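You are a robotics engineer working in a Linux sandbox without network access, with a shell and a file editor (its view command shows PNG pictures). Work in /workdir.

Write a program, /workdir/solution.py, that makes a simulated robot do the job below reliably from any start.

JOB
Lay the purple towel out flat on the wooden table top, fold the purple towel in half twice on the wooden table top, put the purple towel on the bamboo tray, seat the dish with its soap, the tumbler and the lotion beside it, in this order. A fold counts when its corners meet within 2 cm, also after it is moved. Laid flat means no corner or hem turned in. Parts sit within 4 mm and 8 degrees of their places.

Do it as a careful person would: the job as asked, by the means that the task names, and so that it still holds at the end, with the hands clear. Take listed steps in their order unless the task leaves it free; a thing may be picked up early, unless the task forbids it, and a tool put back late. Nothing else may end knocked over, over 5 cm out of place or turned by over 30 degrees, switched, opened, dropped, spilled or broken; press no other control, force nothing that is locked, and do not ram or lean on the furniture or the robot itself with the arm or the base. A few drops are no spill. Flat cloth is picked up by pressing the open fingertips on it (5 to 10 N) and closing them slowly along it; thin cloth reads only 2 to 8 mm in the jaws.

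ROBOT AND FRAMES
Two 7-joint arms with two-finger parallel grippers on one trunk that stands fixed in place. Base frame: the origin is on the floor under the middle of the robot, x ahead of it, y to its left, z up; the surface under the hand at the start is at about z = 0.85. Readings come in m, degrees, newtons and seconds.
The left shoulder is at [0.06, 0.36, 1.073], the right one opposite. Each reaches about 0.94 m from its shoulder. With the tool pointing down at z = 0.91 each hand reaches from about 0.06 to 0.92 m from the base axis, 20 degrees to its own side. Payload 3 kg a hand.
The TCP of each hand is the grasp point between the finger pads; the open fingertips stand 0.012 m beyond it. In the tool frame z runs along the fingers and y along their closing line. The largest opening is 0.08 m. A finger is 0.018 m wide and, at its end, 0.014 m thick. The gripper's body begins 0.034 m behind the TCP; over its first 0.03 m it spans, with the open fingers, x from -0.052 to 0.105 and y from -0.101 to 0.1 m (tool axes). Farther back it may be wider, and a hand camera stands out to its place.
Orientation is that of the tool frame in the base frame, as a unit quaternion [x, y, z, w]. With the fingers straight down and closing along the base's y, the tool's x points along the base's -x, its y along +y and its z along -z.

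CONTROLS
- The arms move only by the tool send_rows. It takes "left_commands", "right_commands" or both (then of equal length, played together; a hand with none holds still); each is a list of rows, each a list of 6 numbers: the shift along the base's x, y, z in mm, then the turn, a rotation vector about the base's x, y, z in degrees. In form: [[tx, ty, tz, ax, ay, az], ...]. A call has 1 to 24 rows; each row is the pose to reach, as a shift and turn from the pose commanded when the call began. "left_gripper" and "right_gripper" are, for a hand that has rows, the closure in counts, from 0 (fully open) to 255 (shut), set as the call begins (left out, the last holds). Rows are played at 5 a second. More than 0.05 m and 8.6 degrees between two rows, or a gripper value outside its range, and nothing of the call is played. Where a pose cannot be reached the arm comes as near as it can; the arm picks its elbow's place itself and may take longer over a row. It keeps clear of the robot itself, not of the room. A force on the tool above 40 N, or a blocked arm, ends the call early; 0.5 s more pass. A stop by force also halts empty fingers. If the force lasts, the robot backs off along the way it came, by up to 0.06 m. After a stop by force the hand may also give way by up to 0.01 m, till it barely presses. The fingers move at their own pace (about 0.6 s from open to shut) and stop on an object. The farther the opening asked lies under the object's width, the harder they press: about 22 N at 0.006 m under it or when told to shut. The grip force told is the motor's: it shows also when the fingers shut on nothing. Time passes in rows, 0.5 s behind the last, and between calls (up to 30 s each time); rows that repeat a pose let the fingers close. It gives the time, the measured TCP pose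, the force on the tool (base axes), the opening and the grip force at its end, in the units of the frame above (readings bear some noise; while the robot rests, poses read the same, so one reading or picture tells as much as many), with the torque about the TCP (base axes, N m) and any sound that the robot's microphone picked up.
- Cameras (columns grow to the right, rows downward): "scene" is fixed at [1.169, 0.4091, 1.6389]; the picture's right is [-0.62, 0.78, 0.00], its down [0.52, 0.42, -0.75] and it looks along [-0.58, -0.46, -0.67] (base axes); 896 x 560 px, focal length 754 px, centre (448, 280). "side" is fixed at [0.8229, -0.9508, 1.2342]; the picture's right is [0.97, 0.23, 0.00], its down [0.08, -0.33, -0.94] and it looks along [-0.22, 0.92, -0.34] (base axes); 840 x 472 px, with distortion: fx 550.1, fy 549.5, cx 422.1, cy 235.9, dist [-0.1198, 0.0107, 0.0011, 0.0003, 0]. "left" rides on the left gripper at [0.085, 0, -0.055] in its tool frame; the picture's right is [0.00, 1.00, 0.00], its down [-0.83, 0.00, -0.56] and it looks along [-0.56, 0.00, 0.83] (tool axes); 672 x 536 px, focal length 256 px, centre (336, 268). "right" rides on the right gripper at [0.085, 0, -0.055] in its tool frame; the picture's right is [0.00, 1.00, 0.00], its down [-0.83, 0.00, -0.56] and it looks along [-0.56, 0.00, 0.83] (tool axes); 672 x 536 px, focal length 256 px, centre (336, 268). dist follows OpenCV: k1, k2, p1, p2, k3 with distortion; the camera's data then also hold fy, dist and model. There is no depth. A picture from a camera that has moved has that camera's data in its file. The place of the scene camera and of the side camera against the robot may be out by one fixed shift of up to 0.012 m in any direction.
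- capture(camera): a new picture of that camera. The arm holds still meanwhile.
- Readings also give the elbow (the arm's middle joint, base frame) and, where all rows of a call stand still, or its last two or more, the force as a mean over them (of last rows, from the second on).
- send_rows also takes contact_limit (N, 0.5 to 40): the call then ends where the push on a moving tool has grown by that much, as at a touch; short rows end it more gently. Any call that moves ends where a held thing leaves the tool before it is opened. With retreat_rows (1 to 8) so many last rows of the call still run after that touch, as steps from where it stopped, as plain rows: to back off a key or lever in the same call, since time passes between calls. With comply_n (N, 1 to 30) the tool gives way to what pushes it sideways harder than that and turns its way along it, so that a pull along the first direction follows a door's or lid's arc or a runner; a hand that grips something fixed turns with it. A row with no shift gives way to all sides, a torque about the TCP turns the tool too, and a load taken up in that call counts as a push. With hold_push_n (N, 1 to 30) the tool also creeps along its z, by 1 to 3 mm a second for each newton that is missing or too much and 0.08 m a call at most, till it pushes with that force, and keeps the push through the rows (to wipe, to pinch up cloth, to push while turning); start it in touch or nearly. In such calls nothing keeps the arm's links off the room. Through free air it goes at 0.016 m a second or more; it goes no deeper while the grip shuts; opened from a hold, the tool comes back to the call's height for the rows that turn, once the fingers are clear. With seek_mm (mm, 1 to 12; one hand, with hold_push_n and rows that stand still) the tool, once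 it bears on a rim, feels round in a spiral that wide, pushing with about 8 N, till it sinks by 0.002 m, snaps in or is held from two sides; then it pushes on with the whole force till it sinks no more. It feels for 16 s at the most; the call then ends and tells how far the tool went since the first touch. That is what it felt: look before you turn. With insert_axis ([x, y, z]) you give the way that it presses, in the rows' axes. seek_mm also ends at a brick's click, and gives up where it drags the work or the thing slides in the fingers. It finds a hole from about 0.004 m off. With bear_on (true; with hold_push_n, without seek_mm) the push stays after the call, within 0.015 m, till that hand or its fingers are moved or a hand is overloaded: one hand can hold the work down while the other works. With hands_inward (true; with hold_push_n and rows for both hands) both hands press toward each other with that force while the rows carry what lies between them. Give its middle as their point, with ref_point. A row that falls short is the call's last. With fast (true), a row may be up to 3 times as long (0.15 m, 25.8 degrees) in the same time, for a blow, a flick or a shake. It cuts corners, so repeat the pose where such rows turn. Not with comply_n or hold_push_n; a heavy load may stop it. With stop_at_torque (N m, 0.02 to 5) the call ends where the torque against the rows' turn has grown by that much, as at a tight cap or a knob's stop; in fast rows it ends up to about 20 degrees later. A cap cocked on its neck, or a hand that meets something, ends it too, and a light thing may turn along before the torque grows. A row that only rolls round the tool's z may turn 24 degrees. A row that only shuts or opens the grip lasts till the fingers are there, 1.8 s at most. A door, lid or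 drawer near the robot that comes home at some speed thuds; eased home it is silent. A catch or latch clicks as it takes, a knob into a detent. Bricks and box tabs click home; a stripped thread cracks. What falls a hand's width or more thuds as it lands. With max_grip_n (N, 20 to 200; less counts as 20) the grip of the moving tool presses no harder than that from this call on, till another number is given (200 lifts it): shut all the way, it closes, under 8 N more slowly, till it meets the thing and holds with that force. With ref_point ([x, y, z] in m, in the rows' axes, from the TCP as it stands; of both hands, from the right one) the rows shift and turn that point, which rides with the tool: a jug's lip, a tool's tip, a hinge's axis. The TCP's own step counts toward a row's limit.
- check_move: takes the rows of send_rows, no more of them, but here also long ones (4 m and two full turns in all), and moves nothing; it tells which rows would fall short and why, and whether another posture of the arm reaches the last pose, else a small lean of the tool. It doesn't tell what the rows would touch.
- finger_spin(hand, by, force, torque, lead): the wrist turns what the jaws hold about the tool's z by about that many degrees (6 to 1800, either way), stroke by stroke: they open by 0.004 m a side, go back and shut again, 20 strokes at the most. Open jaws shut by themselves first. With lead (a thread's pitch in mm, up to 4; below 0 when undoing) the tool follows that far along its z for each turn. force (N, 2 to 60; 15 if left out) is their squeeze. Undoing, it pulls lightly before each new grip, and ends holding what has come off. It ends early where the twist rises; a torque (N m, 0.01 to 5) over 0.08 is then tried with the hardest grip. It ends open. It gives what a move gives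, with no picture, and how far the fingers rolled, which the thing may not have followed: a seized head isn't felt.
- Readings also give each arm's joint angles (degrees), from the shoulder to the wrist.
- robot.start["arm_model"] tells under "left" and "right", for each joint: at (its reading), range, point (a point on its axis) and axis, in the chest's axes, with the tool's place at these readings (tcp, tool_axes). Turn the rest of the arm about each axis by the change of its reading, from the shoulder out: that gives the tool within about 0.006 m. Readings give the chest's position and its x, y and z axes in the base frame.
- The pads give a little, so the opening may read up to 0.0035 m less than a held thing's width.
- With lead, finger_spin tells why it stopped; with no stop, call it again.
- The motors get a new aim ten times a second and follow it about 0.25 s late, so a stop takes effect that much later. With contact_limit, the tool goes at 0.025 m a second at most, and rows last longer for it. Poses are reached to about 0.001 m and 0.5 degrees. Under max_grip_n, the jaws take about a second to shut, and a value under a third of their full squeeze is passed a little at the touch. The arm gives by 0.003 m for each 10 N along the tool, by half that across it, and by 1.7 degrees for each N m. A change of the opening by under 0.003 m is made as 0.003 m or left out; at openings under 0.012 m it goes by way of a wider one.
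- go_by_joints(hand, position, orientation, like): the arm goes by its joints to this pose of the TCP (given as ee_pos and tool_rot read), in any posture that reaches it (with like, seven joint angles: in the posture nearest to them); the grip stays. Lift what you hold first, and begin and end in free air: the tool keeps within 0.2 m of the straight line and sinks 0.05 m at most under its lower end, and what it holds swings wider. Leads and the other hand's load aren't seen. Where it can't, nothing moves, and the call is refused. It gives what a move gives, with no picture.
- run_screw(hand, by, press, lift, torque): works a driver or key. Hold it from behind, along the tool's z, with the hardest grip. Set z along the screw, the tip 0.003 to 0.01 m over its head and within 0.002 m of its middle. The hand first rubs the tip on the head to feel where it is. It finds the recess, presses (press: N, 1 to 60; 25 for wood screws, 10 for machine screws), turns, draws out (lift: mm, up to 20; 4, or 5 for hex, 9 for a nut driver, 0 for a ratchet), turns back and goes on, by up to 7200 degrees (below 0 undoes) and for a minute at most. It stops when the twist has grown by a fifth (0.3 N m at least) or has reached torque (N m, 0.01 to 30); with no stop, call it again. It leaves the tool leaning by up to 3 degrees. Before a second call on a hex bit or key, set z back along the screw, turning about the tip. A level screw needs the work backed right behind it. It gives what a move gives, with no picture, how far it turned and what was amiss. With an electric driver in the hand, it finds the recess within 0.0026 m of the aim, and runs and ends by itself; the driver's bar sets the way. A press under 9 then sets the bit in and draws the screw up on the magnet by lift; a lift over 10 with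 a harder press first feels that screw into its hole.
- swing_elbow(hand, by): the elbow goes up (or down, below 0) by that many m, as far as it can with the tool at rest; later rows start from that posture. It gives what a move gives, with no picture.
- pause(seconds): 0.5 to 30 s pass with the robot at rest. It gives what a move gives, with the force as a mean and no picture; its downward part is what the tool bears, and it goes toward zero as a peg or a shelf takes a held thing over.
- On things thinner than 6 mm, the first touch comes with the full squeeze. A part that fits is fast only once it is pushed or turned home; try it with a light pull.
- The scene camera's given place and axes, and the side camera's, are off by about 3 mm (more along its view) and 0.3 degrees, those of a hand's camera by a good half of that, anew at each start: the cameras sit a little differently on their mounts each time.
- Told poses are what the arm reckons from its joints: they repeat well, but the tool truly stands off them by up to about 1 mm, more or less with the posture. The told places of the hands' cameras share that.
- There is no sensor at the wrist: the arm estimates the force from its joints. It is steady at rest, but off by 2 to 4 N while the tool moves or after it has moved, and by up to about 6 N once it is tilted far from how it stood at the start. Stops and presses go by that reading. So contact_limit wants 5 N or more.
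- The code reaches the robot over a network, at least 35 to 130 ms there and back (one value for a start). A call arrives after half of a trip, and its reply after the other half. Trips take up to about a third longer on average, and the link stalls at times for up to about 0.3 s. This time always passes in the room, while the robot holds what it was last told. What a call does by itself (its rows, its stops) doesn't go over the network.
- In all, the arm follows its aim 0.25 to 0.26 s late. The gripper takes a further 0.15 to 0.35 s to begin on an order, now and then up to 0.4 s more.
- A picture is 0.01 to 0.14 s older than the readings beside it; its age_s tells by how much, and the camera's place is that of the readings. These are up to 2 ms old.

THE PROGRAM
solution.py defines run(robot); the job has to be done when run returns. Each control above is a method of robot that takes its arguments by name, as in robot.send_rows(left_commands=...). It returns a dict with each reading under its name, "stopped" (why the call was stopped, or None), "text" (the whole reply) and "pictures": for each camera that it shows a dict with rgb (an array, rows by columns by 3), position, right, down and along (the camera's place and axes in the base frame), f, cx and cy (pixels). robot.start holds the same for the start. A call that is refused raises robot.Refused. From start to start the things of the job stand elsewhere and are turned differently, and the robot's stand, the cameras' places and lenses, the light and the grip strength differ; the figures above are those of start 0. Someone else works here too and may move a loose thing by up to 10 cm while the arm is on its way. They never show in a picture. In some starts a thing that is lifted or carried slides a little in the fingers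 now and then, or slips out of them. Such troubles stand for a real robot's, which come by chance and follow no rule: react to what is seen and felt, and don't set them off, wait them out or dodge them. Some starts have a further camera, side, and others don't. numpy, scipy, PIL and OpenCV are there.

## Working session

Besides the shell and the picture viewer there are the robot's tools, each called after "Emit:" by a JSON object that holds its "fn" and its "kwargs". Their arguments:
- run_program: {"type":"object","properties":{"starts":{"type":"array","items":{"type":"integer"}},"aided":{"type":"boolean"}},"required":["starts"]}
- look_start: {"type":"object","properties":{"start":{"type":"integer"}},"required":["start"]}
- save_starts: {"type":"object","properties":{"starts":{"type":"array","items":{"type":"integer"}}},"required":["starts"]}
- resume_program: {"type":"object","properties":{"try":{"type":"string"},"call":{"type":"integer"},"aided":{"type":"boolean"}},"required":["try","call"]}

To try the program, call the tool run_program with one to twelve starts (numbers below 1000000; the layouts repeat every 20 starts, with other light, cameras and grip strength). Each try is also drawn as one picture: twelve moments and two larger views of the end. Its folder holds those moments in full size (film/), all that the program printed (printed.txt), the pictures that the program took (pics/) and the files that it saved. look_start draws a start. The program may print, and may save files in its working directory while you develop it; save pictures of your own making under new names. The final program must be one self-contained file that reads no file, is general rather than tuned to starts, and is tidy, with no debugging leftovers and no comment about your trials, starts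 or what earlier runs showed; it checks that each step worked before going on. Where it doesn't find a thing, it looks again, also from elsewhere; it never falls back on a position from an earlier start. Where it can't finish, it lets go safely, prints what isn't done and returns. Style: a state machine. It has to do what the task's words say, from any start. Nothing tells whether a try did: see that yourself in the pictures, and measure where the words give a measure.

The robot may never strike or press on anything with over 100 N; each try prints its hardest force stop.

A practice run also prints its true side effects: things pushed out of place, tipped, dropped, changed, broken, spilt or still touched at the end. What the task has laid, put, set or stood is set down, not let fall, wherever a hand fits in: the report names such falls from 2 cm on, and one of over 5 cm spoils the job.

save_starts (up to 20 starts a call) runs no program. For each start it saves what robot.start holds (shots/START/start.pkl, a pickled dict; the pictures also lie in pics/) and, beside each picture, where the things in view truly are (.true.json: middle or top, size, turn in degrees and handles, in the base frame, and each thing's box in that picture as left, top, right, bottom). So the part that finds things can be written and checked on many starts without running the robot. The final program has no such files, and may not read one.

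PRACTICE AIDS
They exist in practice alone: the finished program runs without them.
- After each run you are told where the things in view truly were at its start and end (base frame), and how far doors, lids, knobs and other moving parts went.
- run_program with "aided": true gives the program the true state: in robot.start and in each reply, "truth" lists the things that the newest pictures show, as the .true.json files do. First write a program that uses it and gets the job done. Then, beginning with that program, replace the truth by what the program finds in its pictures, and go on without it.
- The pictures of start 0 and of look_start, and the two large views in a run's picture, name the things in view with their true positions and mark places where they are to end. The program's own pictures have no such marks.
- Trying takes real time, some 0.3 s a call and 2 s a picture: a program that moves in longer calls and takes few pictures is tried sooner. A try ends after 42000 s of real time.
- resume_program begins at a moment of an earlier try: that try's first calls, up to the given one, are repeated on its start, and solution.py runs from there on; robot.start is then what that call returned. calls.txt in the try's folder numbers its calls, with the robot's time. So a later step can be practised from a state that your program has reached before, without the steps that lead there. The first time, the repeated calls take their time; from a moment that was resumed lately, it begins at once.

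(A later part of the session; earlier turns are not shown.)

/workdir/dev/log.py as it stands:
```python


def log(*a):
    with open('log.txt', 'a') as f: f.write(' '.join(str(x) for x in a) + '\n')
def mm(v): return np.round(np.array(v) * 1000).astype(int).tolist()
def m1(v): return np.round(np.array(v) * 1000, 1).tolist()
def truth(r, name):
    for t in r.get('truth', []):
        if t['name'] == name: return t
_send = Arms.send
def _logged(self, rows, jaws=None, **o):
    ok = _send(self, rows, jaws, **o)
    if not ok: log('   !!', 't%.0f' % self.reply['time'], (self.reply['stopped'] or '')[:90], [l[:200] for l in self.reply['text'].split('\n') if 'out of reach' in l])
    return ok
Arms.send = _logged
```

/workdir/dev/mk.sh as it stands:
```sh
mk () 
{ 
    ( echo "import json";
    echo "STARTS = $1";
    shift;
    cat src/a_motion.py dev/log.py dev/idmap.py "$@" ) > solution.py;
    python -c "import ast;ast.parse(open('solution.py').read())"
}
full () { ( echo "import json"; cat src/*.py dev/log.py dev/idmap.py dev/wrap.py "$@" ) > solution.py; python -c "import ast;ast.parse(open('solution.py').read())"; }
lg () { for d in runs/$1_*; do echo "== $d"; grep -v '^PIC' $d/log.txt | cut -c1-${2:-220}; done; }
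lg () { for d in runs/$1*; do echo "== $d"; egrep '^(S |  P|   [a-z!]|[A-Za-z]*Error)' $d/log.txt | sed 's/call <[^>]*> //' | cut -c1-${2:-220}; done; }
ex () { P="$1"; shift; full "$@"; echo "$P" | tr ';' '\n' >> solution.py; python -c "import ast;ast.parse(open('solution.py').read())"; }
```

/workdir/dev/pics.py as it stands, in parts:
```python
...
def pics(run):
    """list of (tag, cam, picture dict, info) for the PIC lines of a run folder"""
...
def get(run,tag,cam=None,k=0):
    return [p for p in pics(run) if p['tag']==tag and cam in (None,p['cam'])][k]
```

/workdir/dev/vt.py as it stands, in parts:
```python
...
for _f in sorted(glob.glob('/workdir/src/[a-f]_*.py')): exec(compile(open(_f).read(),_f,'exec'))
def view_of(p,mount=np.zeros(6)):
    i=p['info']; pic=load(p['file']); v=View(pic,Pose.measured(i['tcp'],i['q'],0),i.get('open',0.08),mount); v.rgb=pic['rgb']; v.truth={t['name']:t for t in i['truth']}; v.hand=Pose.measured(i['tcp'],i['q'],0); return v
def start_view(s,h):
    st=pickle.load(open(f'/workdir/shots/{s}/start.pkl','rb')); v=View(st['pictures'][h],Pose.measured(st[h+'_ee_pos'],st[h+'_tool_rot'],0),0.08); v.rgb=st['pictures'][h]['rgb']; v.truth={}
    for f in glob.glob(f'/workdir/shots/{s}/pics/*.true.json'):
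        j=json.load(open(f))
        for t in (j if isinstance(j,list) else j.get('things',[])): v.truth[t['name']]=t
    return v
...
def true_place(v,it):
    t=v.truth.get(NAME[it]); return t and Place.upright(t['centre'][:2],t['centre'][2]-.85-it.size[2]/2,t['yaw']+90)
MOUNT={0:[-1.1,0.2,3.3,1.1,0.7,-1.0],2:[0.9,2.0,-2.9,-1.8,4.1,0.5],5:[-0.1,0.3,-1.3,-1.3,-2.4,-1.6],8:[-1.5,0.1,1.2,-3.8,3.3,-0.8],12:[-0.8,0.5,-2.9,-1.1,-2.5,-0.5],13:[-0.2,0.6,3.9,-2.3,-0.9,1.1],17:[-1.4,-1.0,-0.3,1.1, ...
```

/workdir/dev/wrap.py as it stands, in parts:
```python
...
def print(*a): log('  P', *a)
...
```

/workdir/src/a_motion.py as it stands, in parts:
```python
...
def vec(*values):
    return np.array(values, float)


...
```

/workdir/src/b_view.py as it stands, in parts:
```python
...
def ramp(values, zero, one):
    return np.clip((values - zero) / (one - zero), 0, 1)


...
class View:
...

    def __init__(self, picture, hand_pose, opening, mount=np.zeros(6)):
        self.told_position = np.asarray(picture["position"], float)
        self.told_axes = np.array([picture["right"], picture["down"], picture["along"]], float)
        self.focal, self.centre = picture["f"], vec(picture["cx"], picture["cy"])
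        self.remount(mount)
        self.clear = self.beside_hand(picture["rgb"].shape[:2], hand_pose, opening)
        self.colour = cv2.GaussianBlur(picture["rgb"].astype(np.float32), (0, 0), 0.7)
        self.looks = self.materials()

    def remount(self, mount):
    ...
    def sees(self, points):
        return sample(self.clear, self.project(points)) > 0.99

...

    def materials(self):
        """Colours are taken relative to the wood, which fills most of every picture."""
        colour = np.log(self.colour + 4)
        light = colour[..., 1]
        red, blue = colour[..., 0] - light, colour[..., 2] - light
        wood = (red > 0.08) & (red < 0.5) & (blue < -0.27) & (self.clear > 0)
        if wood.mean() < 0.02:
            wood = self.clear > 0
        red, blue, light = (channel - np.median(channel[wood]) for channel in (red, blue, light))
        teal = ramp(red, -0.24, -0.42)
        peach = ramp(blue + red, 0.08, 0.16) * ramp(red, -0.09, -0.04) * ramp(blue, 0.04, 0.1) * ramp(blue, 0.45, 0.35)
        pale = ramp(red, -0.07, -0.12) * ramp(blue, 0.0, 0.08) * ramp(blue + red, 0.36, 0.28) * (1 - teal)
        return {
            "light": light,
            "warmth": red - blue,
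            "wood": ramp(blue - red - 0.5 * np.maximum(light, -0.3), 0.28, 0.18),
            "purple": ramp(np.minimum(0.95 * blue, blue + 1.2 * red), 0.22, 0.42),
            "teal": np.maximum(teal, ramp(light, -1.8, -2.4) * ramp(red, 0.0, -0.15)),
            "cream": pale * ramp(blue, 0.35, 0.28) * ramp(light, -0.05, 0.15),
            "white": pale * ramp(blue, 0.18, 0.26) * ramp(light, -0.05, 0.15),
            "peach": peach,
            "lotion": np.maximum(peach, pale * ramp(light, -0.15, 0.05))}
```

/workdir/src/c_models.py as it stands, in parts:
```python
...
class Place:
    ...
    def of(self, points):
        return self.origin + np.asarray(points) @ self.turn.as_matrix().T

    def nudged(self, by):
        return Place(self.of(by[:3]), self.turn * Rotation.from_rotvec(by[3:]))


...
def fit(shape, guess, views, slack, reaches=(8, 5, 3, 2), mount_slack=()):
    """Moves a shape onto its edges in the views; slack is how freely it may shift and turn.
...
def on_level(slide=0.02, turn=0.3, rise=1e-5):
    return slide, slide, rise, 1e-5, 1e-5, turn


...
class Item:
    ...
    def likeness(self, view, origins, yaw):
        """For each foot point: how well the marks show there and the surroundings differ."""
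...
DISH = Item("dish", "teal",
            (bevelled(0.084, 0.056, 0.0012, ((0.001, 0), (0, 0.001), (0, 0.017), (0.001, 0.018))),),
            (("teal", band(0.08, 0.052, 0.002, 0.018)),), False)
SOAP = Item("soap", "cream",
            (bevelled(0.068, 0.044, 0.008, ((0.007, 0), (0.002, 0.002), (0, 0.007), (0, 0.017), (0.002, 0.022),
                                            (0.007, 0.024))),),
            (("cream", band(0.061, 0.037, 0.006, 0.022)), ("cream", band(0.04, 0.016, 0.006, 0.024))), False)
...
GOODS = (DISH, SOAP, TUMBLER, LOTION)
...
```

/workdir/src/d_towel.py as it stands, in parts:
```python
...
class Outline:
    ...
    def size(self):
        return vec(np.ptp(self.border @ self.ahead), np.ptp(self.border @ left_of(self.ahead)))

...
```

```bash
cd /workdir
source dev/mk.sh; lg 025 260; cat dev/sheet.py; cat dev/pics.py; ls runs | tail -30
```

```text
== runs/025_start0
S survey ok t0-8 c0 [175, 144, 3] rel [[8, -1, 18], [-38, 278, 24], [-112, 270, 0]] d01 20 d32 78 max 297 xy 296 sides [99, 283, 104, 288]
S bring_towel ok t8-26 c0 [148, -74, 3] rel [[7, -4, 18], [-6, 284, 24], [-81, 285, 0]] d01 20 d32 79 max 303 xy 302 sides [100, 286, 104, 295]
   pinch 0.03 [4.4, 0.8]
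   pinch 0.032 [4.4]
   pinch_top_layer [4.4, 4.4]
S spread_towel ok t26-60 c0 [148, -74, 3] rel [[7, -4, 18], [-6, 284, 24], [-81, 285, 0]] d01 20 d32 79 max 303 xy 302 sides [100, 286, 104, 295]
S check_flat ok t60-62 c0 [39, -159, 3] rel [[345, 8, 1], [348, 301, 3], [0, 298, 0]] d01 345 d32 348 max 460 xy 460 sides [345, 293, 348, 297]
   draw_hem_to [38, 39]
   draw_hem_to [-28, -15]
   draw_hem_to [-23, -16]
   draw_hem_to [-20, -12]
   scoop_near_hem [80.0, 80.0] hem [-16, -12] c0 [-22, -163, -12] rel [[353, 28, 16], [332, 323, 19], [5, 294, -25]] d01 354 d32 331 max 464 xy 463 sides [349, 295, 321, 302]
S fold_once FAIL t62-95 c0 [-22, -163, -12] rel [[353, 28, 16], [332, 323, 19], [5, 294, -25]] d01 354 d32 331 max 464 xy 463 sides [349, 295, 321, 302]
  P fold_once: the hem could not be brought over the table's edge
S size_up ok t96-97 c0 [-22, -163, -12] rel [[353, 28, 16], [332, 323, 19], [5, 294, -25]] d01 354 d32 331 max 464 xy 463 sides [345, 296, 322, 300]
S check_flat ok t97-98 c0 [-22, -163, -12] rel [[353, 28, 16], [332, 323, 19], [5, 294, -25]] d01 354 d32 331 max 464 xy 463 sides [343, 296, 320, 300]
   draw_hem_to [-14, -8]
S smooth_towel ok t98-105 c0 [-22, -163, -12] rel [[353, 28, 16], [332, 323, 19], [5, 294, -25]] d01 354 d32 331 max 464 xy 463 sides [343, 296, 320, 300]
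S check_flat ok t105-107 c0 [-8, -169, 3] rel [[340, 34, 1], [318, 329, 4], [-12, 296, -29]] d01 342 d32 333 max 458 xy 458 sides [342, 295, 317, 302]
   draw_hem_to [-13, -9]
   draw_hem_to [-16, -10]
   draw_hem_to [-13, -9]
   draw_hem_to [-11, -8]
   scoop_near_hem [79.6, 80.0] hem [-9, -9] c0 [-13, -170, -43] rel [[318, 50, 47], [278, 344, 50], [5, 291, -38]] d01 325 d32 292 max 445 xy 442 sides [315, 295, 273, 308]
S turn_over FAIL t107-139 c0 [-13, -170, -43] rel [[318, 50, 47], [278, 344, 50], [5, 291, -38]] d01 325 d32 292 max 445 xy 442 sides [315, 295, 273, 308]
  P turn_over: the hem could not be brought over the table's edge
S size_up ok t141-142 c0 [-13, -170, -43] rel [[318, 50, 47], [278, 344, 50], [5, 291, -38]] d01 325 d32 292 max 445 xy 442 sides [314, 296, 273, 305]
S check_flat ok t142-144 c0 [-13, -170, -43] rel [[318, 50, 47], [278, 344, 50], [5, 291, -38]] d01 325 d32 292 max 445 xy 442 sides [314, 296, 280, 307]
   draw_hem_to [-10, -7]
   draw_hem_to [-11, -10]
   draw_hem_to [-8, -10]
   draw_hem_to [-8, -9]
   scoop_near_hem [79.6, 80.0] hem [-7, -12] c0 [-3, -173, -99] rel [[252, 55, 103], [210, 348, 106], [1, 291, -40]] d01 278 d32 261 max 420 xy 406 sides [260, 296, 211, 311]
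S turn_over FAIL t144-179 c0 [-3, -173, -99] rel [[252, 55, 103], [210, 348, 106], [1, 291, -40]] d01 278 d32 261 max 420 xy 406 sides [260, 296, 211, 311]
  P turn_over: the hem could not be brought over the table's edge
S size_up ok t180-181 c0 [-3, -173, -99] rel [[252, 55, 103], [210, 348, 106], [1, 291, -40]] d01 278 d32 261 max 420 xy 406 sides [254, 296, 210, 307]
S bring_towel ok t181-186 c0 [-3, -173, -99] rel [[252, 55, 103], [210, 348, 106], [1, 291, -40]] d01 278 d32 261 max 420 xy 406 sides [237, 274, 201, 275]
S spread_towel FAIL t186-189 c0 [-3, -173, -99] rel [[252, 55, 103], [210, 348, 106], [1, 291, -40]] d01 278 d32 261 max 420 xy 406 sides [237, 274, 201, 275]
  P spread_towel: the towel has been moved
S size_up ok t192-193 c0 [-3, -173, -99] rel [[252, 55, 103], [210, 348, 106], [1, 291, -40]] d01 278 d32 261 max 420 xy 406 sides [253, 295, 211, 307]
S bring_towel ok t193-198 c0 [-3, -173, -99] rel [[252, 55, 103], [210, 348, 106], [1, 291, -40]] d01 278 d32 261 max 420 xy 406 sides [237, 274, 202, 274]
S spread_towel FAIL t198-201 c0 [-3, -173, -99] rel [[252, 55, 103], [210, 348, 106], [1, 291, -40]] d01 278 d32 261 max 420 xy 406 sides [237, 274, 202, 274]
  P spread_towel: the towel has been moved
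  P Not done: fold it once, fold it twice, put it on the tray, seat the dish, seat the soap, seat the tumbler, seat the lotion
   grasp dish h 0.02 p 0 -89>0
   held dish met 0.67 off [0.3, -0.4, -1.7] tilt 1.8
   !! t223 stopped in row 3 (right hand): the force on the tool changed by as much as was asked; the  []
   held dish met 0.82 off [-0.9, -1.2, 0.0] tilt 0.4
   !! t227 stopped in row 4 (right hand): the force on the tool changed by as much as was asked; the  []
S seat_dish ok t206-231 dish [-68.0, -110.0, 15.0] y90 | soap [-204.0, 7.0, 17.0] y-54 | tumbler [-202.0, -75.0, 44.0] y-89 | lotion [-224.0, -136.0, 44.0] y-99
   grasp soap h 0.025 p -20 36>0
   held soap met 0.57 off [0.7, -0.1, -0.3] tilt 0.2
   !! t246 stopped in row 4 (right hand): the force on the tool changed by as much as was asked; the  []
S seat_soap ok t231-249 dish [-68.0, -110.0, 15.0] y90 | soap [-66.0, -111.0, 27.0] y-90 | tumbler [-202.0, -75.0, 44.0] y-89 | lotion [-224.0, -136.0, 44.0] y-99
   grasp tumbler h 0.064 p 0 30>30
   held tumbler met 0.58 off [1.5, 0.3, -0.9] tilt 0.5
   !! t263 stopped in row 3 (right hand): the force on the tool changed by as much as was asked; the  []
   held tumbler met 0.76 off [0.8, -0.1, -0.7] tilt 0.6
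   !! t267 stopped in row 4 (right hand): the force on the tool changed by as much as was asked; the  []
S seat_tumbler ok t249-271 dish [-68.0, -110.0, 15.0] y90 | soap [-66.0, -111.0, 27.0] y-90 | tumbler [19.0, -109.0, 45.0] y-88 | lotion [-224.0, -136.0, 44.0] y-99
   grasp lotion h 0.0765 p -30 150>150
   held lotion met 0.94 off [0.3, 1.2, -1.8] tilt 0.7
   !! t292 stopped in row 6 (right hand): the force on the tool changed by as much as was asked; the  []
S seat_lotion ok t271-296 dish [-68.0, -110.0, 15.0] y90 | soap [-66.0, -111.0, 27.0] y-90 | tumbler [19.0, -109.0, 45.0] y-88 | lotion [88.0, -108.0, 45.0] y-100
  P Not done: fold it once, fold it twice, put it on the tray
== runs/025_start10
S survey ok t0-8 c0 [186, 233, 3] rel [[7, -1, 18], [-38, 279, 25], [-112, 270, 0]] d01 19 d32 79 max 297 xy 296 sides [111, 287, 105, 285]
S bring_towel ok t8-25 c0 [145, -5, 3] rel [[7, -2, 18], [-5, 282, 24], [-80, 283, 0]] d01 19 d32 79 max 299 xy 298 sides [101, 286, 105, 297]
   pinch 0.03 [4.6, 0.0]
   pinch 0.032 [4.1]
   pinch_top_layer [4.6, 4.1]
S spread_towel ok t25-60 c0 [145, -5, 3] rel [[7, -2, 18], [-5, 282, 24], [-80, 283, 0]] d01 19 d32 79 max 299 xy 298 sides [101, 286, 105, 297]
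S check_flat ok t60-62 c0 [35, -95, 3] rel [[351, 31, 2], [333, 319, 0], [-17, 297, 0]] d01 352 d32 351 max 461 xy 461 sides [353, 286, 351, 294]
   draw_hem_to [34, 20]
   scoop_near_hem [3.0, 3.0] hem [-19, -20] c0 [-21, -94, -4] rel [[357, 13, 9], [355, 309, 7], [0, 296, -6]] d01 357 d32 355 max 471 xy 471 sides [356, 294, 351, 298]
   let_hem_down c0 [61, -89, 190] rel [[188, 9, -184], [186, 302, -187], [-1, 285, 4]] d01 263 d32 268 max 401 xy 355 sides [356, 294, 351, 298]
S fold_once ok t62-94 c0 [259, -75, 11] rel [[-7, -6, -5], [-9, 288, -7], [-6, 285, 4]] d01 10 d32 12 max 294 xy 294 sides [180, 282, 181, 298]
S turn_strip ok t94-109 c0 [-13, -55, 9] rel [[-4, 7, -6], [291, 7, -6], [287, 3, 5]] d01 10 d32 12 max 295 xy 295 sides [289, 169, 310, 174]
   draw_hem_to [-16, -23]
   scoop_near_hem [4.9, 5.1] hem [-21, -22] c0 [-22, -52, 4] rel [[-3, 7, -7], [294, 0, -1], [290, -4, 9]] d01 10 d32 11 max 297 xy 297 sides [289, 171, 310, 176]
   let_hem_down c0 [61, -46, 163] rel [[-2, 6, 1], [136, -10, -160], [132, -13, -149]] d01 6 d32 12 max 213 xy 139 sides [289, 171, 310, 176]
S fold_twice ok t109-142 c0 [208, -57, 13] rel [[-9, 6, 8], [-12, -2, -10], [-16, -5, -3]] d01 13 d32 9 max 20 xy 17 sides [150, 177, 135, 179]
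S swing_packet ok t142-154 c0 [208, -57, 13] rel [[-9, 6, 8], [-12, -2, -10], [-16, -5, -3]] d01 13 d32 9 max 20 xy 17 sides [150, 177, 135, 179]
   pinch 0.08 [20.3]
S carry_towel ok t154-174 c0 [383, -169, 19] rel [[-4, -13, 8], [3, -15, -10], [4, -16, -3]] d01 16 d32 7 max 19 xy 16 sides [191, 121, 180, 127]
   grasp dish h 0.02 p 0 87>0
   held dish met 0.96 off [-0.6, -0.1, 0.4] tilt 0.6
   !! t191 stopped in row 4 (right hand): the force on the tool changed by as much as was asked; the  []
S seat_dish ok t174-195 dish [-68.0, -108.0, 15.0] y-90 | soap [-209.0, 13.0, 17.0] y-58 | tumbler [-214.0, -69.0, 44.0] y-93 | lotion [-218.0, -135.0, 44.0] y-93
   grasp soap h 0.025 p -30 31>0
S seat_soap FAIL t195-200 dish [-68.0, -108.0, 15.0] y-90 | soap [-209.0, 13.0, 17.0] y-58 | tumbler [-214.0, -69.0, 44.0] y-93 | lotion [-218.0, -135.0, 44.0] y-93
  P seat_soap: the soap is no longer there
   grasp soap h 0.025 p -30 31>0
S seat_soap FAIL t202-207 dish [-68.0, -108.0, 15.0] y-90 | soap [-209.0, 13.0, 17.0] y-58 | tumbler [-214.0, -69.0, 44.0] y-93 | lotion [-218.0, -135.0, 44.0] y-93
  P seat_soap: the soap is no longer there
   grasp soap h 0.025 p -30 31>0
S seat_soap FAIL t210-215 dish [-68.0, -108.0, 15.0] y-90 | soap [-209.0, 13.0, 17.0] y-58 | tumbler [-214.0, -69.0, 44.0] y-93 | lotion [-218.0, -135.0, 44.0] y-93
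  P seat_soap: the soap is no longer there
   grasp soap h 0.025 p -30 31>0
S seat_soap FAIL t217-223 dish [-68.0, -108.0, 15.0] y-90 | soap [-209.0, 13.0, 17.0] y-58 | tumbler [-214.0, -69.0, 44.0] y-93 | lotion [-218.0, -135.0, 44.0] y-93
  P seat_soap: the soap is no longer there
  P Not done: seat the soap, seat the tumbler, seat the lotion
== runs/025_start12
S survey ok t0-7 c0 [154, 301, 3] rel [[7, -3, 18], [59, 275, 25], [-13, 292, 0]] d01 20 d32 78 max 296 xy 296 sides [106, 286, 104, 288]
S bring_towel ok t7-21 c0 [143, 93, 3] rel [[7, -2, 18], [-1, 282, 24], [-77, 285, 0]] d01 19 d32 80 max 300 xy 299 sides [101, 290, 107, 301]
   pinch 0.03 [1.0, 3.5]
   pinch 0.032 [3.8]
   pinch_top_layer [3.8, 3.5]
S spread_towel ok t21-58 c0 [143, 93, 3] rel [[7, -2, 18], [-1, 282, 24], [-77, 285, 0]] d01 19 d32 80 max 300 xy 299 sides [101, 290, 107, 301]
S check_flat ok t58-61 c0 [42, 12, 3] rel [[356, 15, 0], [342, 307, 4], [-7, 298, 0]] d01 356 d32 349 max 460 xy 460 sides [355, 287, 354, 294]
   draw_hem_to [41, 34]
   draw_hem_to [-19, -16]
   draw_hem_to [-20, -15]
   draw_hem_to [-17, -16]
   scoop_near_hem [79.4, 80.1] hem [-10, -13] c0 [-21, 12, -24] rel [[346, 14, 27], [336, 310, 32], [2, 295, -9]] d01 347 d32 337 max 458 xy 457 sides [333, 291, 331, 300]
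S fold_once FAIL t61-98 c0 [-21, 12, -24] rel [[346, 14, 27], [336, 310, 32], [2, 295, -9]] d01 347 d32 337 max 458 xy 457 sides [333, 291, 331, 300]
  P fold_once: the hem could not be brought over the table's edge
S size_up ok t100-102 c0 [-21, 12, -24] rel [[346, 14, 27], [336, 310, 32], [2, 295, -9]] d01 347 d32 337 max 458 xy 457 sides [336, 292, 329, 300]
S check_flat ok t102-103 c0 [-21, 12, -24] rel [[346, 14, 27], [336, 310, 32], [2, 295, -9]] d01 347 d32 337 max 458 xy 457 sides [332, 291, 327, 299]
   draw_hem_to [-7, -10]
S smooth_towel ok t103-110 c0 [-21, 12, -24] rel [[346, 14, 27], [336, 310, 32], [2, 295, -9]] d01 347 d32 337 max 458 xy 457 sides [332, 291, 327, 299]
S check_flat ok t110-112 c0 [-21, 10, -7] rel [[346, 16, 10], [336, 312, 14], [2, 298, -14]] d01 347 d32 335 max 459 xy 459 sides [342, 293, 326, 301]
   draw_hem_to [-15, -10]
   draw_hem_to [-9, -16]
   draw_hem_to [-8, -13]
   draw_hem_to [-8, -10]
   scoop_near_hem [79.8, 79.8] hem [-9, -15] c0 [-9, 14, -68] rel [[292, 5, 71], [291, 301, 76], [-1, 294, 0]] d01 301 d32 302 max 426 xy 419 sides [289, 292, 294, 301]
S turn_over FAIL t112-148 c0 [-9, 14, -68] rel [[292, 5, 71], [291, 301, 76], [-1, 294, 0]] d01 301 d32 302 max 426 xy 419 sides [289, 292, 294, 301]
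  P turn_over: the hem could not be brought over the table's edge
S size_up ok t151-152 c0 [-9, 14, -68] rel [[292, 5, 71], [291, 301, 76], [-1, 294, 0]] d01 301 d32 302 max 426 xy 419 sides [288, 292, 292, 300]
S check_flat ok t152-154 c0 [-9, 14, -68] rel [[292, 5, 71], [291, 301, 76], [-1, 294, 0]] d01 301 d32 302 max 426 xy 419 sides [286, 292, 289, 302]
   draw_hem_to [-6, -9]
   draw_hem_to [-7, -11]
   draw_hem_to [-6, -11]
   draw_hem_to [-7, -13]
   scoop_near_hem [80.1, 79.8] hem [-6, -13] c0 [-2, 23, -136] rel [[217, -16, 139], [234, 281, 144], [3, 293, 18]] d01 258 d32 263 max 395 xy 376 sides [224, 293, 242, 292]
S turn_over FAIL t154-192 c0 [-2, 23, -136] rel [[217, -16, 139], [234, 281, 144], [3, 293, 18]] d01 258 d32 263 max 395 xy 376 sides [224, 293, 242, 292]
  P turn_over: the hem could not be brought over the table's edge
S size_up ok t195-196 c0 [-2, 23, -136] rel [[217, -16, 139], [234, 281, 144], [3, 293, 18]] d01 258 d32 263 max 395 xy 376 sides [223, 293, 240, 292]
S bring_towel ok t196-202 c0 [-2, 23, -136] rel [[217, -16, 139], [234, 281, 144], [3, 293, 18]] d01 258 d32 263 max 395 xy 376 sides [212, 284, 228, 274]
S spread_towel FAIL t202-206 c0 [-2, 23, -136] rel [[217, -16, 139], [234, 281, 144], [3, 293, 18]] d01 258 d32 263 max 395 xy 376 sides [212, 284, 228, 274]
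  P spread_towel: the towel has been moved
S size_up ok t209-210 c0 [-2, 23, -136] rel [[217, -16, 139], [234, 281, 144], [3, 293, 18]] d01 258 d32 263 max 395 xy 376 sides [222, 293, 241, 292]
S bring_towel ok t210-215 c0 [-2, 23, -136] rel [[217, -16, 139], [234, 281, 144], [3, 293, 18]] d01 258 d32 263 max 395 xy 376 sides [212, 283, 227, 274]
S spread_towel FAIL t215-218 c0 [-2, 23, -136] rel [[217, -16, 139], [234, 281, 144], [3, 293, 18]] d01 258 d32 263 max 395 xy 376 sides [212, 283, 227, 274]
  P spread_towel: the towel has been moved
  P Not done: fold it once, fold it twice, put it on the tray, seat the dish, seat the soap, seat the tumbler, seat the lotion
   grasp dish h 0.02 p 0 87>0
   held dish met 0.92 off [-0.2, -0.1, -0.2] tilt 1.1
   !! t242 stopped in row 4 (right hand): the force on the tool changed by as much as was asked; the  []
S seat_dish ok t224-246 dish [-68.0, -108.0, 15.0] y-90 | soap [-204.0, 3.0, 17.0] y-58 | tumbler [-209.0, -79.0, 44.0] y-93 | lotion [-212.0, -145.0, 44.0] y-93
   grasp soap h 0.025 p -30 32>0
S seat_soap FAIL t246-251 dish [-68.0, -108.0, 15.0] y-90 | soap [-204.0, 3.0, 17.0] y-58 | tumbler [-209.0, -79.0, 44.0] y-93 | lotion [-212.0, -145.0, 44.0] y-93
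  P seat_soap: the soap is no longer there
   grasp soap h 0.025 p -30 32>0
S seat_soap FAIL t254-259 dish [-68.0, -108.0, 15.0] y-90 | soap [-204.0, 3.0, 17.0] y-58 | tumbler [-209.0, -79.0, 44.0] y-93 | lotion [-212.0, -145.0, 44.0] y-93
  P seat_soap: the soap is no longer there
   grasp soap h 0.025 p -20 32>0
S seat_soap FAIL t261-266 dish [-68.0, -108.0, 15.0] y-90 | soap [-204.0, 3.0, 17.0] y-58 | tumbler [-209.0, -79.0, 44.0] y-93 | lotion [-212.0, -145.0, 44.0] y-93
  P seat_soap: the soap is no longer there
   grasp soap h 0.025 p -30 32>0
S seat_soap FAIL t269-274 dish [-68.0, -108.0, 15.0] y-90 | soap [-204.0, 3.0, 17.0] y-58 | tumbler [-209.0, -79.0, 44.0] y-93 | lotion [-212.0, -145.0, 44.0] y-93
  P seat_soap: the soap is no longer there
  P Not done: fold it once, fold it twice, put it on the tray, seat the soap, seat the tumbler, seat the lotion
== runs/025_start13
S survey ok t0-8 c0 [137, 222, 3] rel [[6, -5, 18], [88, 267, 24], [18, 291, 0]] d01 20 d32 78 max 297 xy 296 sides [106, 284, 105, 286]
S bring_towel ok t8-11 c0 [137, 222, 3] rel [[6, -5, 18], [88, 267, 24], [18, 291, 0]] d01 20 d32 78 max 297 xy 296 sides [99, 283, 105, 292]
   pinch 0.03 [4.6, 4.6]
   pinch_top_layer [4.6, 4.6]
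S spread_towel ok t11-42 c0 [137, 222, 3] rel [[6, -5, 18], [88, 267, 24], [18, 291, 0]] d01 20 d32 78 max 297 xy 296 sides [99, 283, 105, 292]
S check_flat ok t42-45 c0 [36, -77, 3] rel [[349, 9, 2], [347, 300, 2], [-2, 298, 0]] d01 349 d32 349 max 459 xy 459 sides [349, 292, 350, 299]
   draw_hem_to [37, 37]
   draw_hem_to [-19, -17]
   scoop_near_hem [29.6, 29.9] hem [-19, -17] c0 [-22, -76, -6] rel [[357, 7, 12], [355, 304, 12], [-2, 294, -3]] d01 357 d32 357 max 468 xy 467 sides [356, 298, 356, 302]
S fold_once FAIL t45-56 c0 [-22, -76, -6] rel [[357, 7, 12], [355, 304, 12], [-2, 294, -3]] d01 357 d32 357 max 468 xy 467 sides [356, 298, 356, 302]
  P fold_once: the towel has been moved
S size_up ok t59-61 c0 [-22, -76, -6] rel [[357, 7, 12], [355, 304, 12], [-2, 294, -3]] d01 357 d32 357 max 468 xy 467 sides [354, 297, 351, 299]
S check_flat ok t61-63 c0 [-22, -76, -6] rel [[357, 7, 12], [355, 304, 12], [-2, 294, -3]] d01 357 d32 357 max 468 xy 467 sides [351, 298, 350, 300]
   draw_hem_to [-16, -14]
S smooth_towel ok t63-69 c0 [-22, -76, -6] rel [[357, 7, 12], [355, 304, 12], [-2, 294, -3]] d01 357 d32 357 max 468 xy 467 sides [351, 298, 350, 300]
S check_flat ok t69-70 c0 [-3, -80, 3] rel [[338, 11, 2], [337, 308, 3], [-7, 298, -1]] d01 338 d32 344 max 457 xy 457 sides [339, 297, 345, 300]
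   draw_hem_to [-6, -10]
   draw_hem_to [-18, -17]
   scoop_near_hem [29.9, 29.9] hem [-18, -17] c0 [-20, -79, -4] rel [[355, 10, 9], [354, 307, 10], [-3, 296, -2]] d01 355 d32 357 max 469 xy 469 sides [354, 296, 355, 300]
S turn_over FAIL t70-81 c0 [-20, -79, -4] rel [[355, 10, 9], [354, 307, 10], [-3, 296, -2]] d01 355 d32 357 max 469 xy 469 sides [354, 296, 355, 300]
  P turn_over: the towel has been moved
S size_up ok t84-86 c0 [-20, -79, -4] rel [[355, 10, 9], [354, 307, 10], [-3, 296, -2]] d01 355 d32 357 max 469 xy 469 sides [353, 297, 351, 300]
S check_flat ok t86-87 c0 [-20, -79, -4] rel [[355, 10, 9], [354, 307, 10], [-3, 296, -2]] d01 355 d32 357 max 469 xy 469 sides [352, 298, 350, 300]
   draw_hem_to [-15, -14]
   draw_hem_to [-17, -14]
   draw_hem_to [-8, -12]
   draw_hem_to [-8, -10]
   scoop_near_hem [79.8, 79.5] hem [-7, -8] c0 [-7, -80, -57] rel [[301, 7, 63], [302, 305, 63], [-9, 297, 0]] d01 308 d32 317 max 434 xy 429 sides [302, 298, 305, 305]
S turn_over FAIL t87-122 c0 [-7, -80, -57] rel [[301, 7, 63], [302, 305, 63], [-9, 297, 0]] d01 308 d32 317 max 434 xy 429 sides [302, 298, 305, 305]
  P turn_over: the hem could not be brought over the table's edge
S size_up ok t124-125 c0 [-7, -80, -57] rel [[301, 7, 63], [302, 305, 63], [-9, 297, 0]] d01 308 d32 317 max 434 xy 429 sides [300, 297, 299, 304]
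  P Not done: fold it once, fold it twice, put it on the tray, seat the dish, seat the soap, seat the tumbler, seat the lotion
   grasp dish h 0.02 p 0 -88>-0
   held dish met 0.92 off [-0.2, 0.3, -0.2] tilt 0.2
   !! t145 stopped in row 4 (right hand): the force on the tool changed by as much as was asked; the  []
S seat_dish ok t128-149 dish [-68.0, -108.0, 15.0] y90 | soap [-225.0, 27.0, 17.0] y98 | tumbler [-216.0, -78.0, 44.0] y-88 | lotion [-221.0, -150.0, 44.0] y-165
   grasp soap h 0.025 p 0 -82>-91
   held soap met 0.73 off [0.7, -0.6, -0.3] tilt 0.2
   !! t166 stopped in row 5 (right hand): the force on the tool changed by as much as was asked; the  []
S seat_soap ok t149-169 dish [-68.0, -108.0, 15.0] y90 | soap [-67.0, -109.0, 27.0] y90 | tumbler [-216.0, -78.0, 44.0] y-88 | lotion [-221.0, -150.0, 44.0] y-165
   grasp tumbler h 0.064 p 0 60>60
   held tumbler met 0.83 off [1.0, 1.6, -1.0] tilt 0.6
   !! t186 stopped in row 4 (right hand): the force on the tool changed by as much as was asked; the  []
S seat_tumbler ok t169-189 dish [-68.0, -108.0, 15.0] y90 | soap [-67.0, -109.0, 27.0] y90 | tumbler [19.0, -107.0, 45.0] y-88 | lotion [-221.0, -150.0, 44.0] y-165
   grasp lotion h 0.057 p 0 150>150
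   held lotion met 0.80 off [0.7, 0.1, 0.8] tilt 1.0
   !! t209 stopped in row 6 (right hand): the force on the tool changed by as much as was asked; the  []
S seat_lotion ok t189-213 dish [-68.0, -108.0, 15.0] y90 | soap [-67.0, -109.0, 27.0] y90 | tumbler [19.0, -107.0, 45.0] y-88 | lotion [88.0, -108.0, 45.0] y-164
  P Not done: fold it once, fold it twice, put it on the tray
== runs/025_start6
S survey ok t0-6 c0 [138, 309, 3] rel [[6, -3, 18], [60, 275, 25], [-13, 292, 0]] d01 19 d32 79 max 296 xy 296 sides [107, 285, 104, 285]
S bring_towel ok t6-21 c0 [141, 42, 3] rel [[7, -2, 18], [2, 282, 24], [-73, 285, 0]] d01 19 d32 79 max 298 xy 298 sides [99, 282, 104, 291]
   pinch 0.03 [4.2, 3.9]
   pinch_top_layer [4.2, 3.9]
S spread_towel ok t21-47 c0 [141, 42, 3] rel [[7, -2, 18], [2, 282, 24], [-73, 285, 0]] d01 19 d32 79 max 298 xy 298 sides [99, 282, 104, 291]
S check_flat ok t47-49 c0 [36, -30, 3] rel [[352, 14, 2], [346, 304, 3], [-2, 298, 0]] d01 352 d32 348 max 461 xy 461 sides [352, 288, 348, 296]
   draw_hem_to [36, 33]
   draw_hem_to [-20, -18]
   draw_hem_to [-20, -18]
   draw_hem_to [-20, -16]
   scoop_near_hem [80.1, 79.5] hem [-18, -14] c0 [-23, -32, -17] rel [[352, 10, 23], [345, 307, 24], [2, 293, -8]] d01 353 d32 345 max 462 xy 462 sides [344, 297, 332, 307]
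S fold_once FAIL t49-84 c0 [-23, -32, -17] rel [[352, 10, 23], [345, 307, 24], [2, 293, -8]] d01 353 d32 345 max 462 xy 462 sides [344, 297, 332, 307]
  P fold_once: the hem could not be brought over the table's edge
S size_up ok t85-87 c0 [-23, -32, -17] rel [[352, 10, 23], [345, 307, 24], [2, 293, -8]] d01 353 d32 345 max 462 xy 462 sides [339, 296, 328, 302]
S check_flat ok t87-89 c0 [-23, -32, -17] rel [[352, 10, 23], [345, 307, 24], [2, 293, -8]] d01 353 d32 345 max 462 xy 462 sides [338, 296, 328, 298]
   draw_hem_to [-13, -9]
S smooth_towel ok t89-97 c0 [-23, -32, -17] rel [[352, 10, 23], [345, 307, 24], [2, 293, -8]] d01 353 d32 345 max 462 xy 462 sides [338, 296, 328, 298]
S check_flat ok t97-98 c0 [-11, -37, 3] rel [[340, 16, 2], [333, 312, 3], [-9, 297, -14]] d01 340 d32 343 max 456 xy 456 sides [343, 295, 330, 298]
   draw_hem_to [-19, -9]
   draw_hem_to [-19, -15]
   draw_hem_to [-18, -13]
   draw_hem_to [-16, -14]
   scoop_near_hem [80.1, 80.1] hem [-9, -12] c0 [-18, -41, -24] rel [[341, 38, 30], [308, 333, 31], [5, 290, -32]] d01 344 d32 312 max 455 xy 454 sides [333, 296, 299, 303]
S turn_over FAIL t98-133 c0 [-18, -41, -24] rel [[341, 38, 30], [308, 333, 31], [5, 290, -32]] d01 344 d32 312 max 455 xy 454 sides [333, 296, 299, 303]
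  P turn_over: the hem could not be brought over the table's edge
S size_up ok t135-136 c0 [-18, -41, -24] rel [[341, 38, 30], [308, 333, 31], [5, 290, -32]] d01 344 d32 312 max 455 xy 454 sides [333, 297, 295, 304]
S check_flat ok t136-138 c0 [-18, -41, -24] rel [[341, 38, 30], [308, 333, 31], [5, 290, -32]] d01 344 d32 312 max 455 xy 454 sides [332, 296, 294, 300]
   draw_hem_to [-11, -7]
   draw_hem_to [-9, -19]
   draw_hem_to [-9, -12]
   draw_hem_to [-12, -13]
   scoop_near_hem [80.1, 80.1] hem [-11, -10] c0 [-11, -42, -75] rel [[284, 31, 81], [261, 328, 82], [8, 295, -23]] d01 297 d32 276 max 427 xy 419 sides [283, 297, 256, 309]
S turn_over FAIL t138-172 c0 [-11, -42, -75] rel [[284, 31, 81], [261, 328, 82], [8, 295, -23]] d01 297 d32 276 max 427 xy 419 sides [283, 297, 256, 309]
  P turn_over: the hem could not be brought over the table's edge
S size_up ok t174-176 c0 [-11, -42, -75] rel [[284, 31, 81], [261, 328, 82], [8, 295, -23]] d01 297 d32 276 max 427 xy 419 sides [281, 297, 254, 304]
  P Not done: fold it once, fold it twice, put it on the tray, seat the dish, seat the soap, seat the tumbler, seat the lotion
   grasp dish h 0.02 p 0 85>-0
   held dish met 0.85 off [0.2, -0.6, 0.6] tilt 0.6
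   !! t196 stopped in row 4 (right hand): the force on the tool changed by as much as was asked; the  []
S seat_dish ok t178-200 dish [-68.0, -109.0, 15.0] y-90 | soap [-203.0, 9.0, 17.0] y-60 | tumbler [-210.0, -73.0, 44.0] y-95 | lotion [-215.0, -138.0, 44.0] y-95
   grasp soap h 0.025 p -30 30>-0
   held soap met 0.94 off [0.5, -0.4, -1.1] tilt 0.8
   !! t215 stopped in row 4 (right hand): the force on the tool changed by as much as was asked; the  []
   held soap met 0.84 off [0.5, -0.2, -0.9] tilt 0.5
   !! t218 stopped in row 5 (right hand): the force on the tool changed by as much as was asked; the  []
S seat_soap ok t200-223 dish [-68.0, -108.0, 15.0] y-90 | soap [-65.0, -110.0, 27.0] y-90 | tumbler [-210.0, -73.0, 44.0] y-95 | lotion [-215.0, -138.0, 44.0] y-95
   grasp tumbler h 0.064 p 0 60>60
   held tumbler met 0.78 off [1.2, 1.2, -1.5] tilt 1.5
   !! t237 stopped in row 4 (right hand): the force on the tool changed by as much as was asked; the  []
S seat_tumbler ok t223-241 dish [-68.0, -108.0, 15.0] y-90 | soap [-65.0, -110.0, 27.0] y-90 | tumbler [19.0, -108.0, 45.0] y-95 | lotion [-215.0, -138.0, 44.0] y-95
   grasp lotion h 0.057 p 0 150>150
   held lotion met 0.91 off [-0.0, 0.0, 0.3] tilt 0.4
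   !! t263 stopped in row 6 (right hand): the force on the tool changed by as much as was asked; the  []
S seat_lotion ok t241-267 dish [-68.0, -108.0, 15.0] y-90 | soap [-65.0, -110.0, 27.0] y-90 | tumbler [19.0, -108.0, 45.0] y-95 | lotion [88.0, -107.0, 45.0] y-95
  P Not done: fold it once, fold it twice, put it on the tray
"""python dev/sheet.py RUN 'tag cam [x y w h]' ... -> /tmp/s.png"""
import sys; sys.path.insert(0,'/workdir/dev')
from pics import *
def sheet(run,specs,cols=3,size=(400,300),out='/tmp/s.png'):
    ims=[]
    for sp in specs:
        w=sp.split(); r=run
        if '@' in w[0]: w[0],r=w[0].split('@')
        k=0
        if '#' in w[0]: w[0],k=w[0].split('#'); k=int(k)
        im=cv2.imread(get(r,w[0],w[1],k)['file'])
        if len(w)>2: x,y,a,b=map(int,w[2:]); im=im[y:y+b,x:x+a]
        s=min(size[0]/im.shape[1],size[1]/im.shape[0]); im=cv2.resize(im,None,fx=s,fy=s,interpolation=cv2.INTER_AREA if s<1 else cv2.INTER_CUBIC)
        c=np.zeros((size[1],size[0],3),np.uint8); c[:im.shape[0],:im.shape[1]]=im[:size[1],:size[0]]
        cv2.putText(c,' '.join(sp.split()[:2]),(4,14),0,.45,(0,255,255),1); ims.append(c)
    while len(ims)%cols: ims.append(np.zeros_like(ims[0]))
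    cv2.imwrite(out,np.vstack([np.hstack(ims[i:i+cols]) for i in range(0,len(ims),cols)]))
if __name__=='__main__': sheet(sys.argv[1],sys.argv[2:])
import json,glob,os,cv2,numpy as np
def pics(run):
    """list of (tag, cam, picture dict, info) for the PIC lines of a run folder"""
    files=[f for f in sorted(glob.glob(f'runs/{run}/pics/*.png')) if not os.path.basename(f).startswith('000_')]
    out=[]; k=0
    for l in open(f'runs/{run}/log.txt'):
        if not l.startswith('PIC '): continue
        head=l[:l.index('{')].split(); info=json.loads(l[l.index('{'):])
        if len(head)>4 and head[-2]=='open': info['open']=float(head[-1]); head=head[:-2]
        out.append(dict(tag=' '.join(head[2:-1]),cam=head[-1],file=files[k],info=info)); k+=1
    return out
def load(f):
    j=json.load(open(f.replace('.png','.json'))); j={k:(np.array(v) if isinstance(v,list) else v) for k,v in j.items()}; j['rgb']=cv2.imread(f)[:,:,::-1].copy(); return j
def tr(p,name):
    for t in p['info']['truth']:
        if t['name']==name: return t
def get(run,tag,cam=None,k=0):
    return [p for p in pics(run) if p['tag']==tag and cam in (None,p['cam'])][k]
021_start12
021_start13
021_start14
021_start16
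021_start17
021_start18
021_start2
021_start3
021_start5
021_start7
021_start9
022_start2
023_start0
023_start1
023_start10
023_start12
023_start13
023_start15
023_start17
023_start19
023_start2
023_start4
023_start6
023_start8
024_start13
025_start0
025_start10
025_start12
025_start13
025_start6
```

```bash
cd /workdir && cat > dev/t_ref.py <<'E'
from vt import *
for run in sys.argv[1:]:
    print(run)
    rows={'left':[], 'right':[]}
    for k,p in enumerate(pics(run)):
        v=view_of(p)
        colour=np.log(v.colour+4); light=colour[...,1]; red,blue=colour[...,0]-light,colour[...,2]-light
        wood=(red>0.08)&(red<0.5)&(blue<-0.27)&(v.clear>0)
        rows[p['cam']].append((k,p['tag'],wood.mean(),*[np.median(c[wood]) if wood.any() else 0 for c in (red,blue,light)]))
    for cam,r in rows.items():
        a=np.array([x[2:] for x in r]); med=np.median(a,0)
        print(' ',cam,len(r),'median',med.round(2),'p10',np.percentile(a,10,0).round(2),'p90',np.percentile(a,90,0).round(2))
        for x in r:
            if abs(x[3]-med[1])>0.04 or abs(x[4]-med[2])>0.07 or abs(x[5]-med[3])>0.3: print('     ',x[0],x[1],np.round(x[2:],2))
E
cd dev && cd .. && PYTHONPATH=dev python dev/t_ref.py 025_start13 025_start10 2>&1 | head -70
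```

```text
Traceback (most recent call last):
  File "/workdir/dev/t_ref.py", line 1, in <module>
    from vt import *
  File "/workdir/dev/vt.py", line 2, in <module>
    from pics import *; from mont import mont
    ^^^^^^^^^^^^^^^^^^
  File "/workdir/dev/pics.py", line 1, in <module>
    import json,glob,os,cv2,numpy as np
ModuleNotFoundError: No module named 'cv2'
```

```bash
cd /workdir && echo "PP=$PYTHONPATH"; python dev/t_ref.py 025_start13 025_start10 2>&1 | head -70
```

```text
025_start13
  left 25 median [ 0.34  0.18 -0.38  5.15] p10 [ 0.33  0.17 -0.4   5.1 ] p90 [ 0.45  0.19 -0.37  5.21]
  right 42 median [ 0.39  0.2  -0.42  5.03] p10 [ 0.28  0.18 -0.46  4.87] p90 [ 0.63  0.23 -0.39  5.13]
      52 seat_dish [ 0.4   0.25 -0.46  4.87]
      57 seat_soap [ 0.63  0.26 -0.53  4.83]
025_start10
  left 17 median [ 0.52  0.24 -0.46  4.93] p10 [ 0.42  0.23 -0.47  4.87] p90 [ 0.59  0.26 -0.45  5.  ]
      20 turn_strip [ 0.36  0.28 -0.46  4.89]
  right 30 median [ 0.52  0.24 -0.48  4.87] p10 [ 0.38  0.18 -0.51  4.72] p90 [ 0.61  0.27 -0.37  4.99]
      37 seat_dish [ 0.59  0.32 -0.53  4.68]
      40 seat_soap [ 0.46  0.18 -0.37  4.8 ]
      42 seat_soap [ 0.45  0.18 -0.37  4.78]
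      44 seat_soap [ 0.45  0.18 -0.37  4.72]
      46 seat_soap [ 0.45  0.18 -0.37  4.7 ]
```

```bash
cd /workdir && ls dev; for f in dev/t_loc.py dev/t_held.py; do [ -f $f ] && { echo "# $f"; cat $f; }; done; python - <<'E'
import sys; sys.path.insert(0,'dev')
from pics import *
for k,p in enumerate(pics('025_start10')): print(k,p['tag'],p['cam'],np.round(p['info']['tcp'],2),end=' | ')
E
```

```text
base.py
crop.py
f_job_ridge.py.txt
idmap.py
ids.py
kin.py
lg.sh
log.py
mk.sh
mont.py
o1.py
p1.py
p2.py
p3.py
p4.py
p5.py
p6.py
pics.py
q1.py
q2.py
q3.py
qflat.py
qlib.py
r.py
rect.py
s1.py
sheet.py
summ.py
t_plan.py
t_ref.py
tab.sh
vt.py
wrap.py
0 survey right [ 0.5  -0.27  1.17] | 1 survey left [0.5  0.31 1.17] | 2 survey right [ 0.52 -0.27  1.07] | 3 survey right [ 0.65 -0.3   1.02] | 4 bring_towel left [0.61 0.37 1.02] | 5 bring_towel left [0.61 0.37 1.1 ] | 6 bring_towel left [0.57 0.37 0.95] | 7 bring_towel left [0.58 0.13 1.02] | 8 spread_towel left [0.54 0.26 0.94] | 9 spread_towel right [0.56 0.01 0.94] | 10 check_flat left [0.61 0.17 1.03] | 11 check_flat right [ 0.61 -0.01  1.03] | 12 fold_once right [ 0.52 -0.07  0.93] | 13 fold_once left [0.5  0.17 0.93] | 14 fold_once left [0.55 0.16 1.03] | 15 fold_once right [ 0.55 -0.02  1.04] | 16 fold_once left [0.48 0.18 1.03] | 17 fold_once right [ 0.49 -0.07  1.03] | 18 fold_once left [0.58 0.16 1.02] | 19 fold_once right [ 0.58 -0.02  1.02] | 20 turn_strip left [0.59 0.07 0.93] | 21 turn_strip left [0.55 0.12 1.02] | 22 turn_strip right [ 0.54 -0.06  1.02] | 23 fold_twice right [ 0.48 -0.03  0.94] | 24 fold_twice left [0.48 0.1  0.93] | 25 fold_twice left [0.55 0.12 1.02] | 26 fold_twice right [ 0.55 -0.06  1.02] | 27 fold_twice left [0.49 0.1  1.  ] | 28 fold_twice right [ 0.49 -0.03  1.  ] | 29 fold_twice left [0.56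 0.12 0.99] | 30 fold_twice right [ 0.56 -0.06  0.99] | 31 swing_packet right [0.56 0.03 0.95] | 32 carry_towel right [ 0.65 -0.01  1.  ] | 33 carry_towel right [ 0.63 -0.01  0.95] | 34 carry_towel right [ 0.72 -0.22  1.02] | 35 seat_dish right [ 0.56 -0.33  1.07] | 36 seat_dish right [ 0.51 -0.15  0.92] | 37 seat_dish right [ 0.65 -0.38  0.89] | 38 seat_dish right [ 0.69 -0.38  0.98] | 39 seat_soap right [ 0.56 -0.33  1.07] | 40 seat_soap right [ 0.51 -0.26  0.92] | 41 seat_soap right [ 0.56 -0.33  1.07] | 42 seat_soap right [ 0.51 -0.26  0.92] | 43 seat_soap right [ 0.56 -0.33  1.07] | 44 seat_soap right [ 0.51 -0.26  0.92] | 45 seat_soap right [ 0.56 -0.33  1.07] | 46 seat_soap right [ 0.51 -0.26  0.92] | 
```

```bash
cd /workdir && python - <<'E'
import re
s=open('src/b_view.py').read()
s=s.replace('''    def __init__(self, picture, hand_pose, opening, mount=np.zeros(6)):''','''    def __init__(self, picture, hand_pose, opening, mount, wood):''')
s=s.replace('''        self.looks = self.materials()
''','''        colour = np.log(self.colour + 4)
        channels = np.array([colour[..., 0] - colour[..., 1], colour[..., 2] - colour[..., 1], colour[..., 1]])
        self.wood = self.find_wood(channels) if wood is None else wood
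        self.looks = self.materials(*(channels - self.wood[:, None, None]))
''')
old=s[s.index('    def materials(self):'):s.index('        teal = ramp(')]
s=s.replace(old,'''    def find_wood(self, channels):
        """The colour of the table top, in a picture that shows much of it."""
        red, blue, _ = channels
        wood = (red > 0.08) & (red < 0.5) & (blue < -0.27) & (self.clear > 0)
        return np.median(channels[:, wood if wood.mean() > 0.02 else self.clear > 0], axis=1)

    @staticmethod
    def materials(red, blue, light):
        """The channels are logarithms, relative to the wood: red and blue over green, and green."""
''')
open('src/b_view.py','w').write(s)
s=open('dev/vt.py').read()
s=s.replace("def view_of(p,mount=np.zeros(6)):","def view_of(p,mount=np.zeros(6),wood=None):").replace("i.get('open',0.08),mount)","i.get('open',0.08),mount,wood)").replace("0),0.08); v.rgb=st","0),0.08,np.zeros(6),None); v.rgb=st")
open('dev/vt.py','w').write(s)
E
cat > dev/t_wood.py <<'E'
from vt import *
from multiprocessing import Pool
def one(run):
    P=pics(run); out=[]
    R=[p for p in P if p['cam']=='right']
    if not R: return out
    wood=view_of(R[0]).wood
    s=int(run.split('start')[1])
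    for k,p in enumerate(R):
        m=np.array(p['info'].get('mount') or np.array(MOUNT.get(s,[0]*6))/1000)
        if run.startswith('025') and not p['tag'].startswith('seat'): continue
        vs=[view_of(p,m),view_of(p,m,wood)]
        for it in GOODS:
            tp=true_place(vs[0],it)
            if not tp or tp.height>0.02: continue
            top=tp.of([[0,0,it.size[2]]])
            if not vs[0].sees(tp.of(it.marks[0][1])).all() or np.linalg.norm(top-vs[0].position)>0.4: continue
            if it is DISH and true_place(vs[0],SOAP) and np.linalg.norm(true_place(vs[0],SOAP).xy-tp.xy)<.01: continue
            r=[]
            for v in vs:
                pl,met,_=fit(it,tp.nudged(vec(.001,.001,0,0,0,0)),[v],on_level(0.005,1e-5 if it.is_round else .1,.002),(5,3,2))
                r+= [it.likeness(v,pl.origin[None],pl.yaw)[0],met,np.linalg.norm(pl.xy-tp.xy)*1000]
            out.append((run,k,p['tag'],it.name,*r))
    return out
if __name__=='__main__':
    runs=[d.split('/')[-1] for a in sys.argv[1:] for d in glob.glob(f'runs/{a}_*')]
    res=sum(Pool(8).map(one,runs),[])
    pickle.dump(res,open('/tmp/w.pkl','wb'))
    for it in GOODS:
        a=np.array([r[4:] for r in res if r[3]==it.name]); print(it.name,len(a))
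        for nm,o in (('own',0),('fixed',3)): print('  ',nm,'like p2,p10,p50',np.percentile(a[:,o],[2,10,50]).round(2),'met',np.percentile(a[:,o+1],[2,10,50]).round(2),'err p50,p90,p98',np.percentile(a[:,o+2],[50,90,98]).round(1))
E
nproc; time python dev/t_wood.py 025 010
```

```text
2
dish 109
   own like p2,p10,p50 [0.52 0.65 0.83] met [0.56 0.66 0.95] err p50,p90,p98 [1.2 5.3 8.4]
   fixed like p2,p10,p50 [0.51 0.62 0.82] met [0.59 0.68 0.94] err p50,p90,p98 [1.2 5.6 8.4]
soap 186
   own like p2,p10,p50 [0.   0.05 0.98] met [0.22 0.51 0.97] err p50,p90,p98 [0.8 2.5 4.4]
   fixed like p2,p10,p50 [0.   0.1  0.55] met [0.18 0.53 0.95] err p50,p90,p98 [0.9 2.  4.5]
tumbler 140
   own like p2,p10,p50 [0.41 0.52 0.88] met [0.13 0.59 0.89] err p50,p90,p98 [0.8 2.  3.3]
   fixed like p2,p10,p50 [0.38 0.5  0.85] met [0.14 0.54 0.88] err p50,p90,p98 [0.8 1.8 2.9]
lotion 140
   own like p2,p10,p50 [0.05 0.16 0.67] met [0.09 0.27 0.83] err p50,p90,p98 [0.9 1.6 2.2]
   fixed like p2,p10,p50 [0.04 0.16 0.71] met [0.09 0.27 0.77] err p50,p90,p98 [1.  1.7 2.2]
real	0m16.549s
user	0m30.457s
sys	0m1.883s
```

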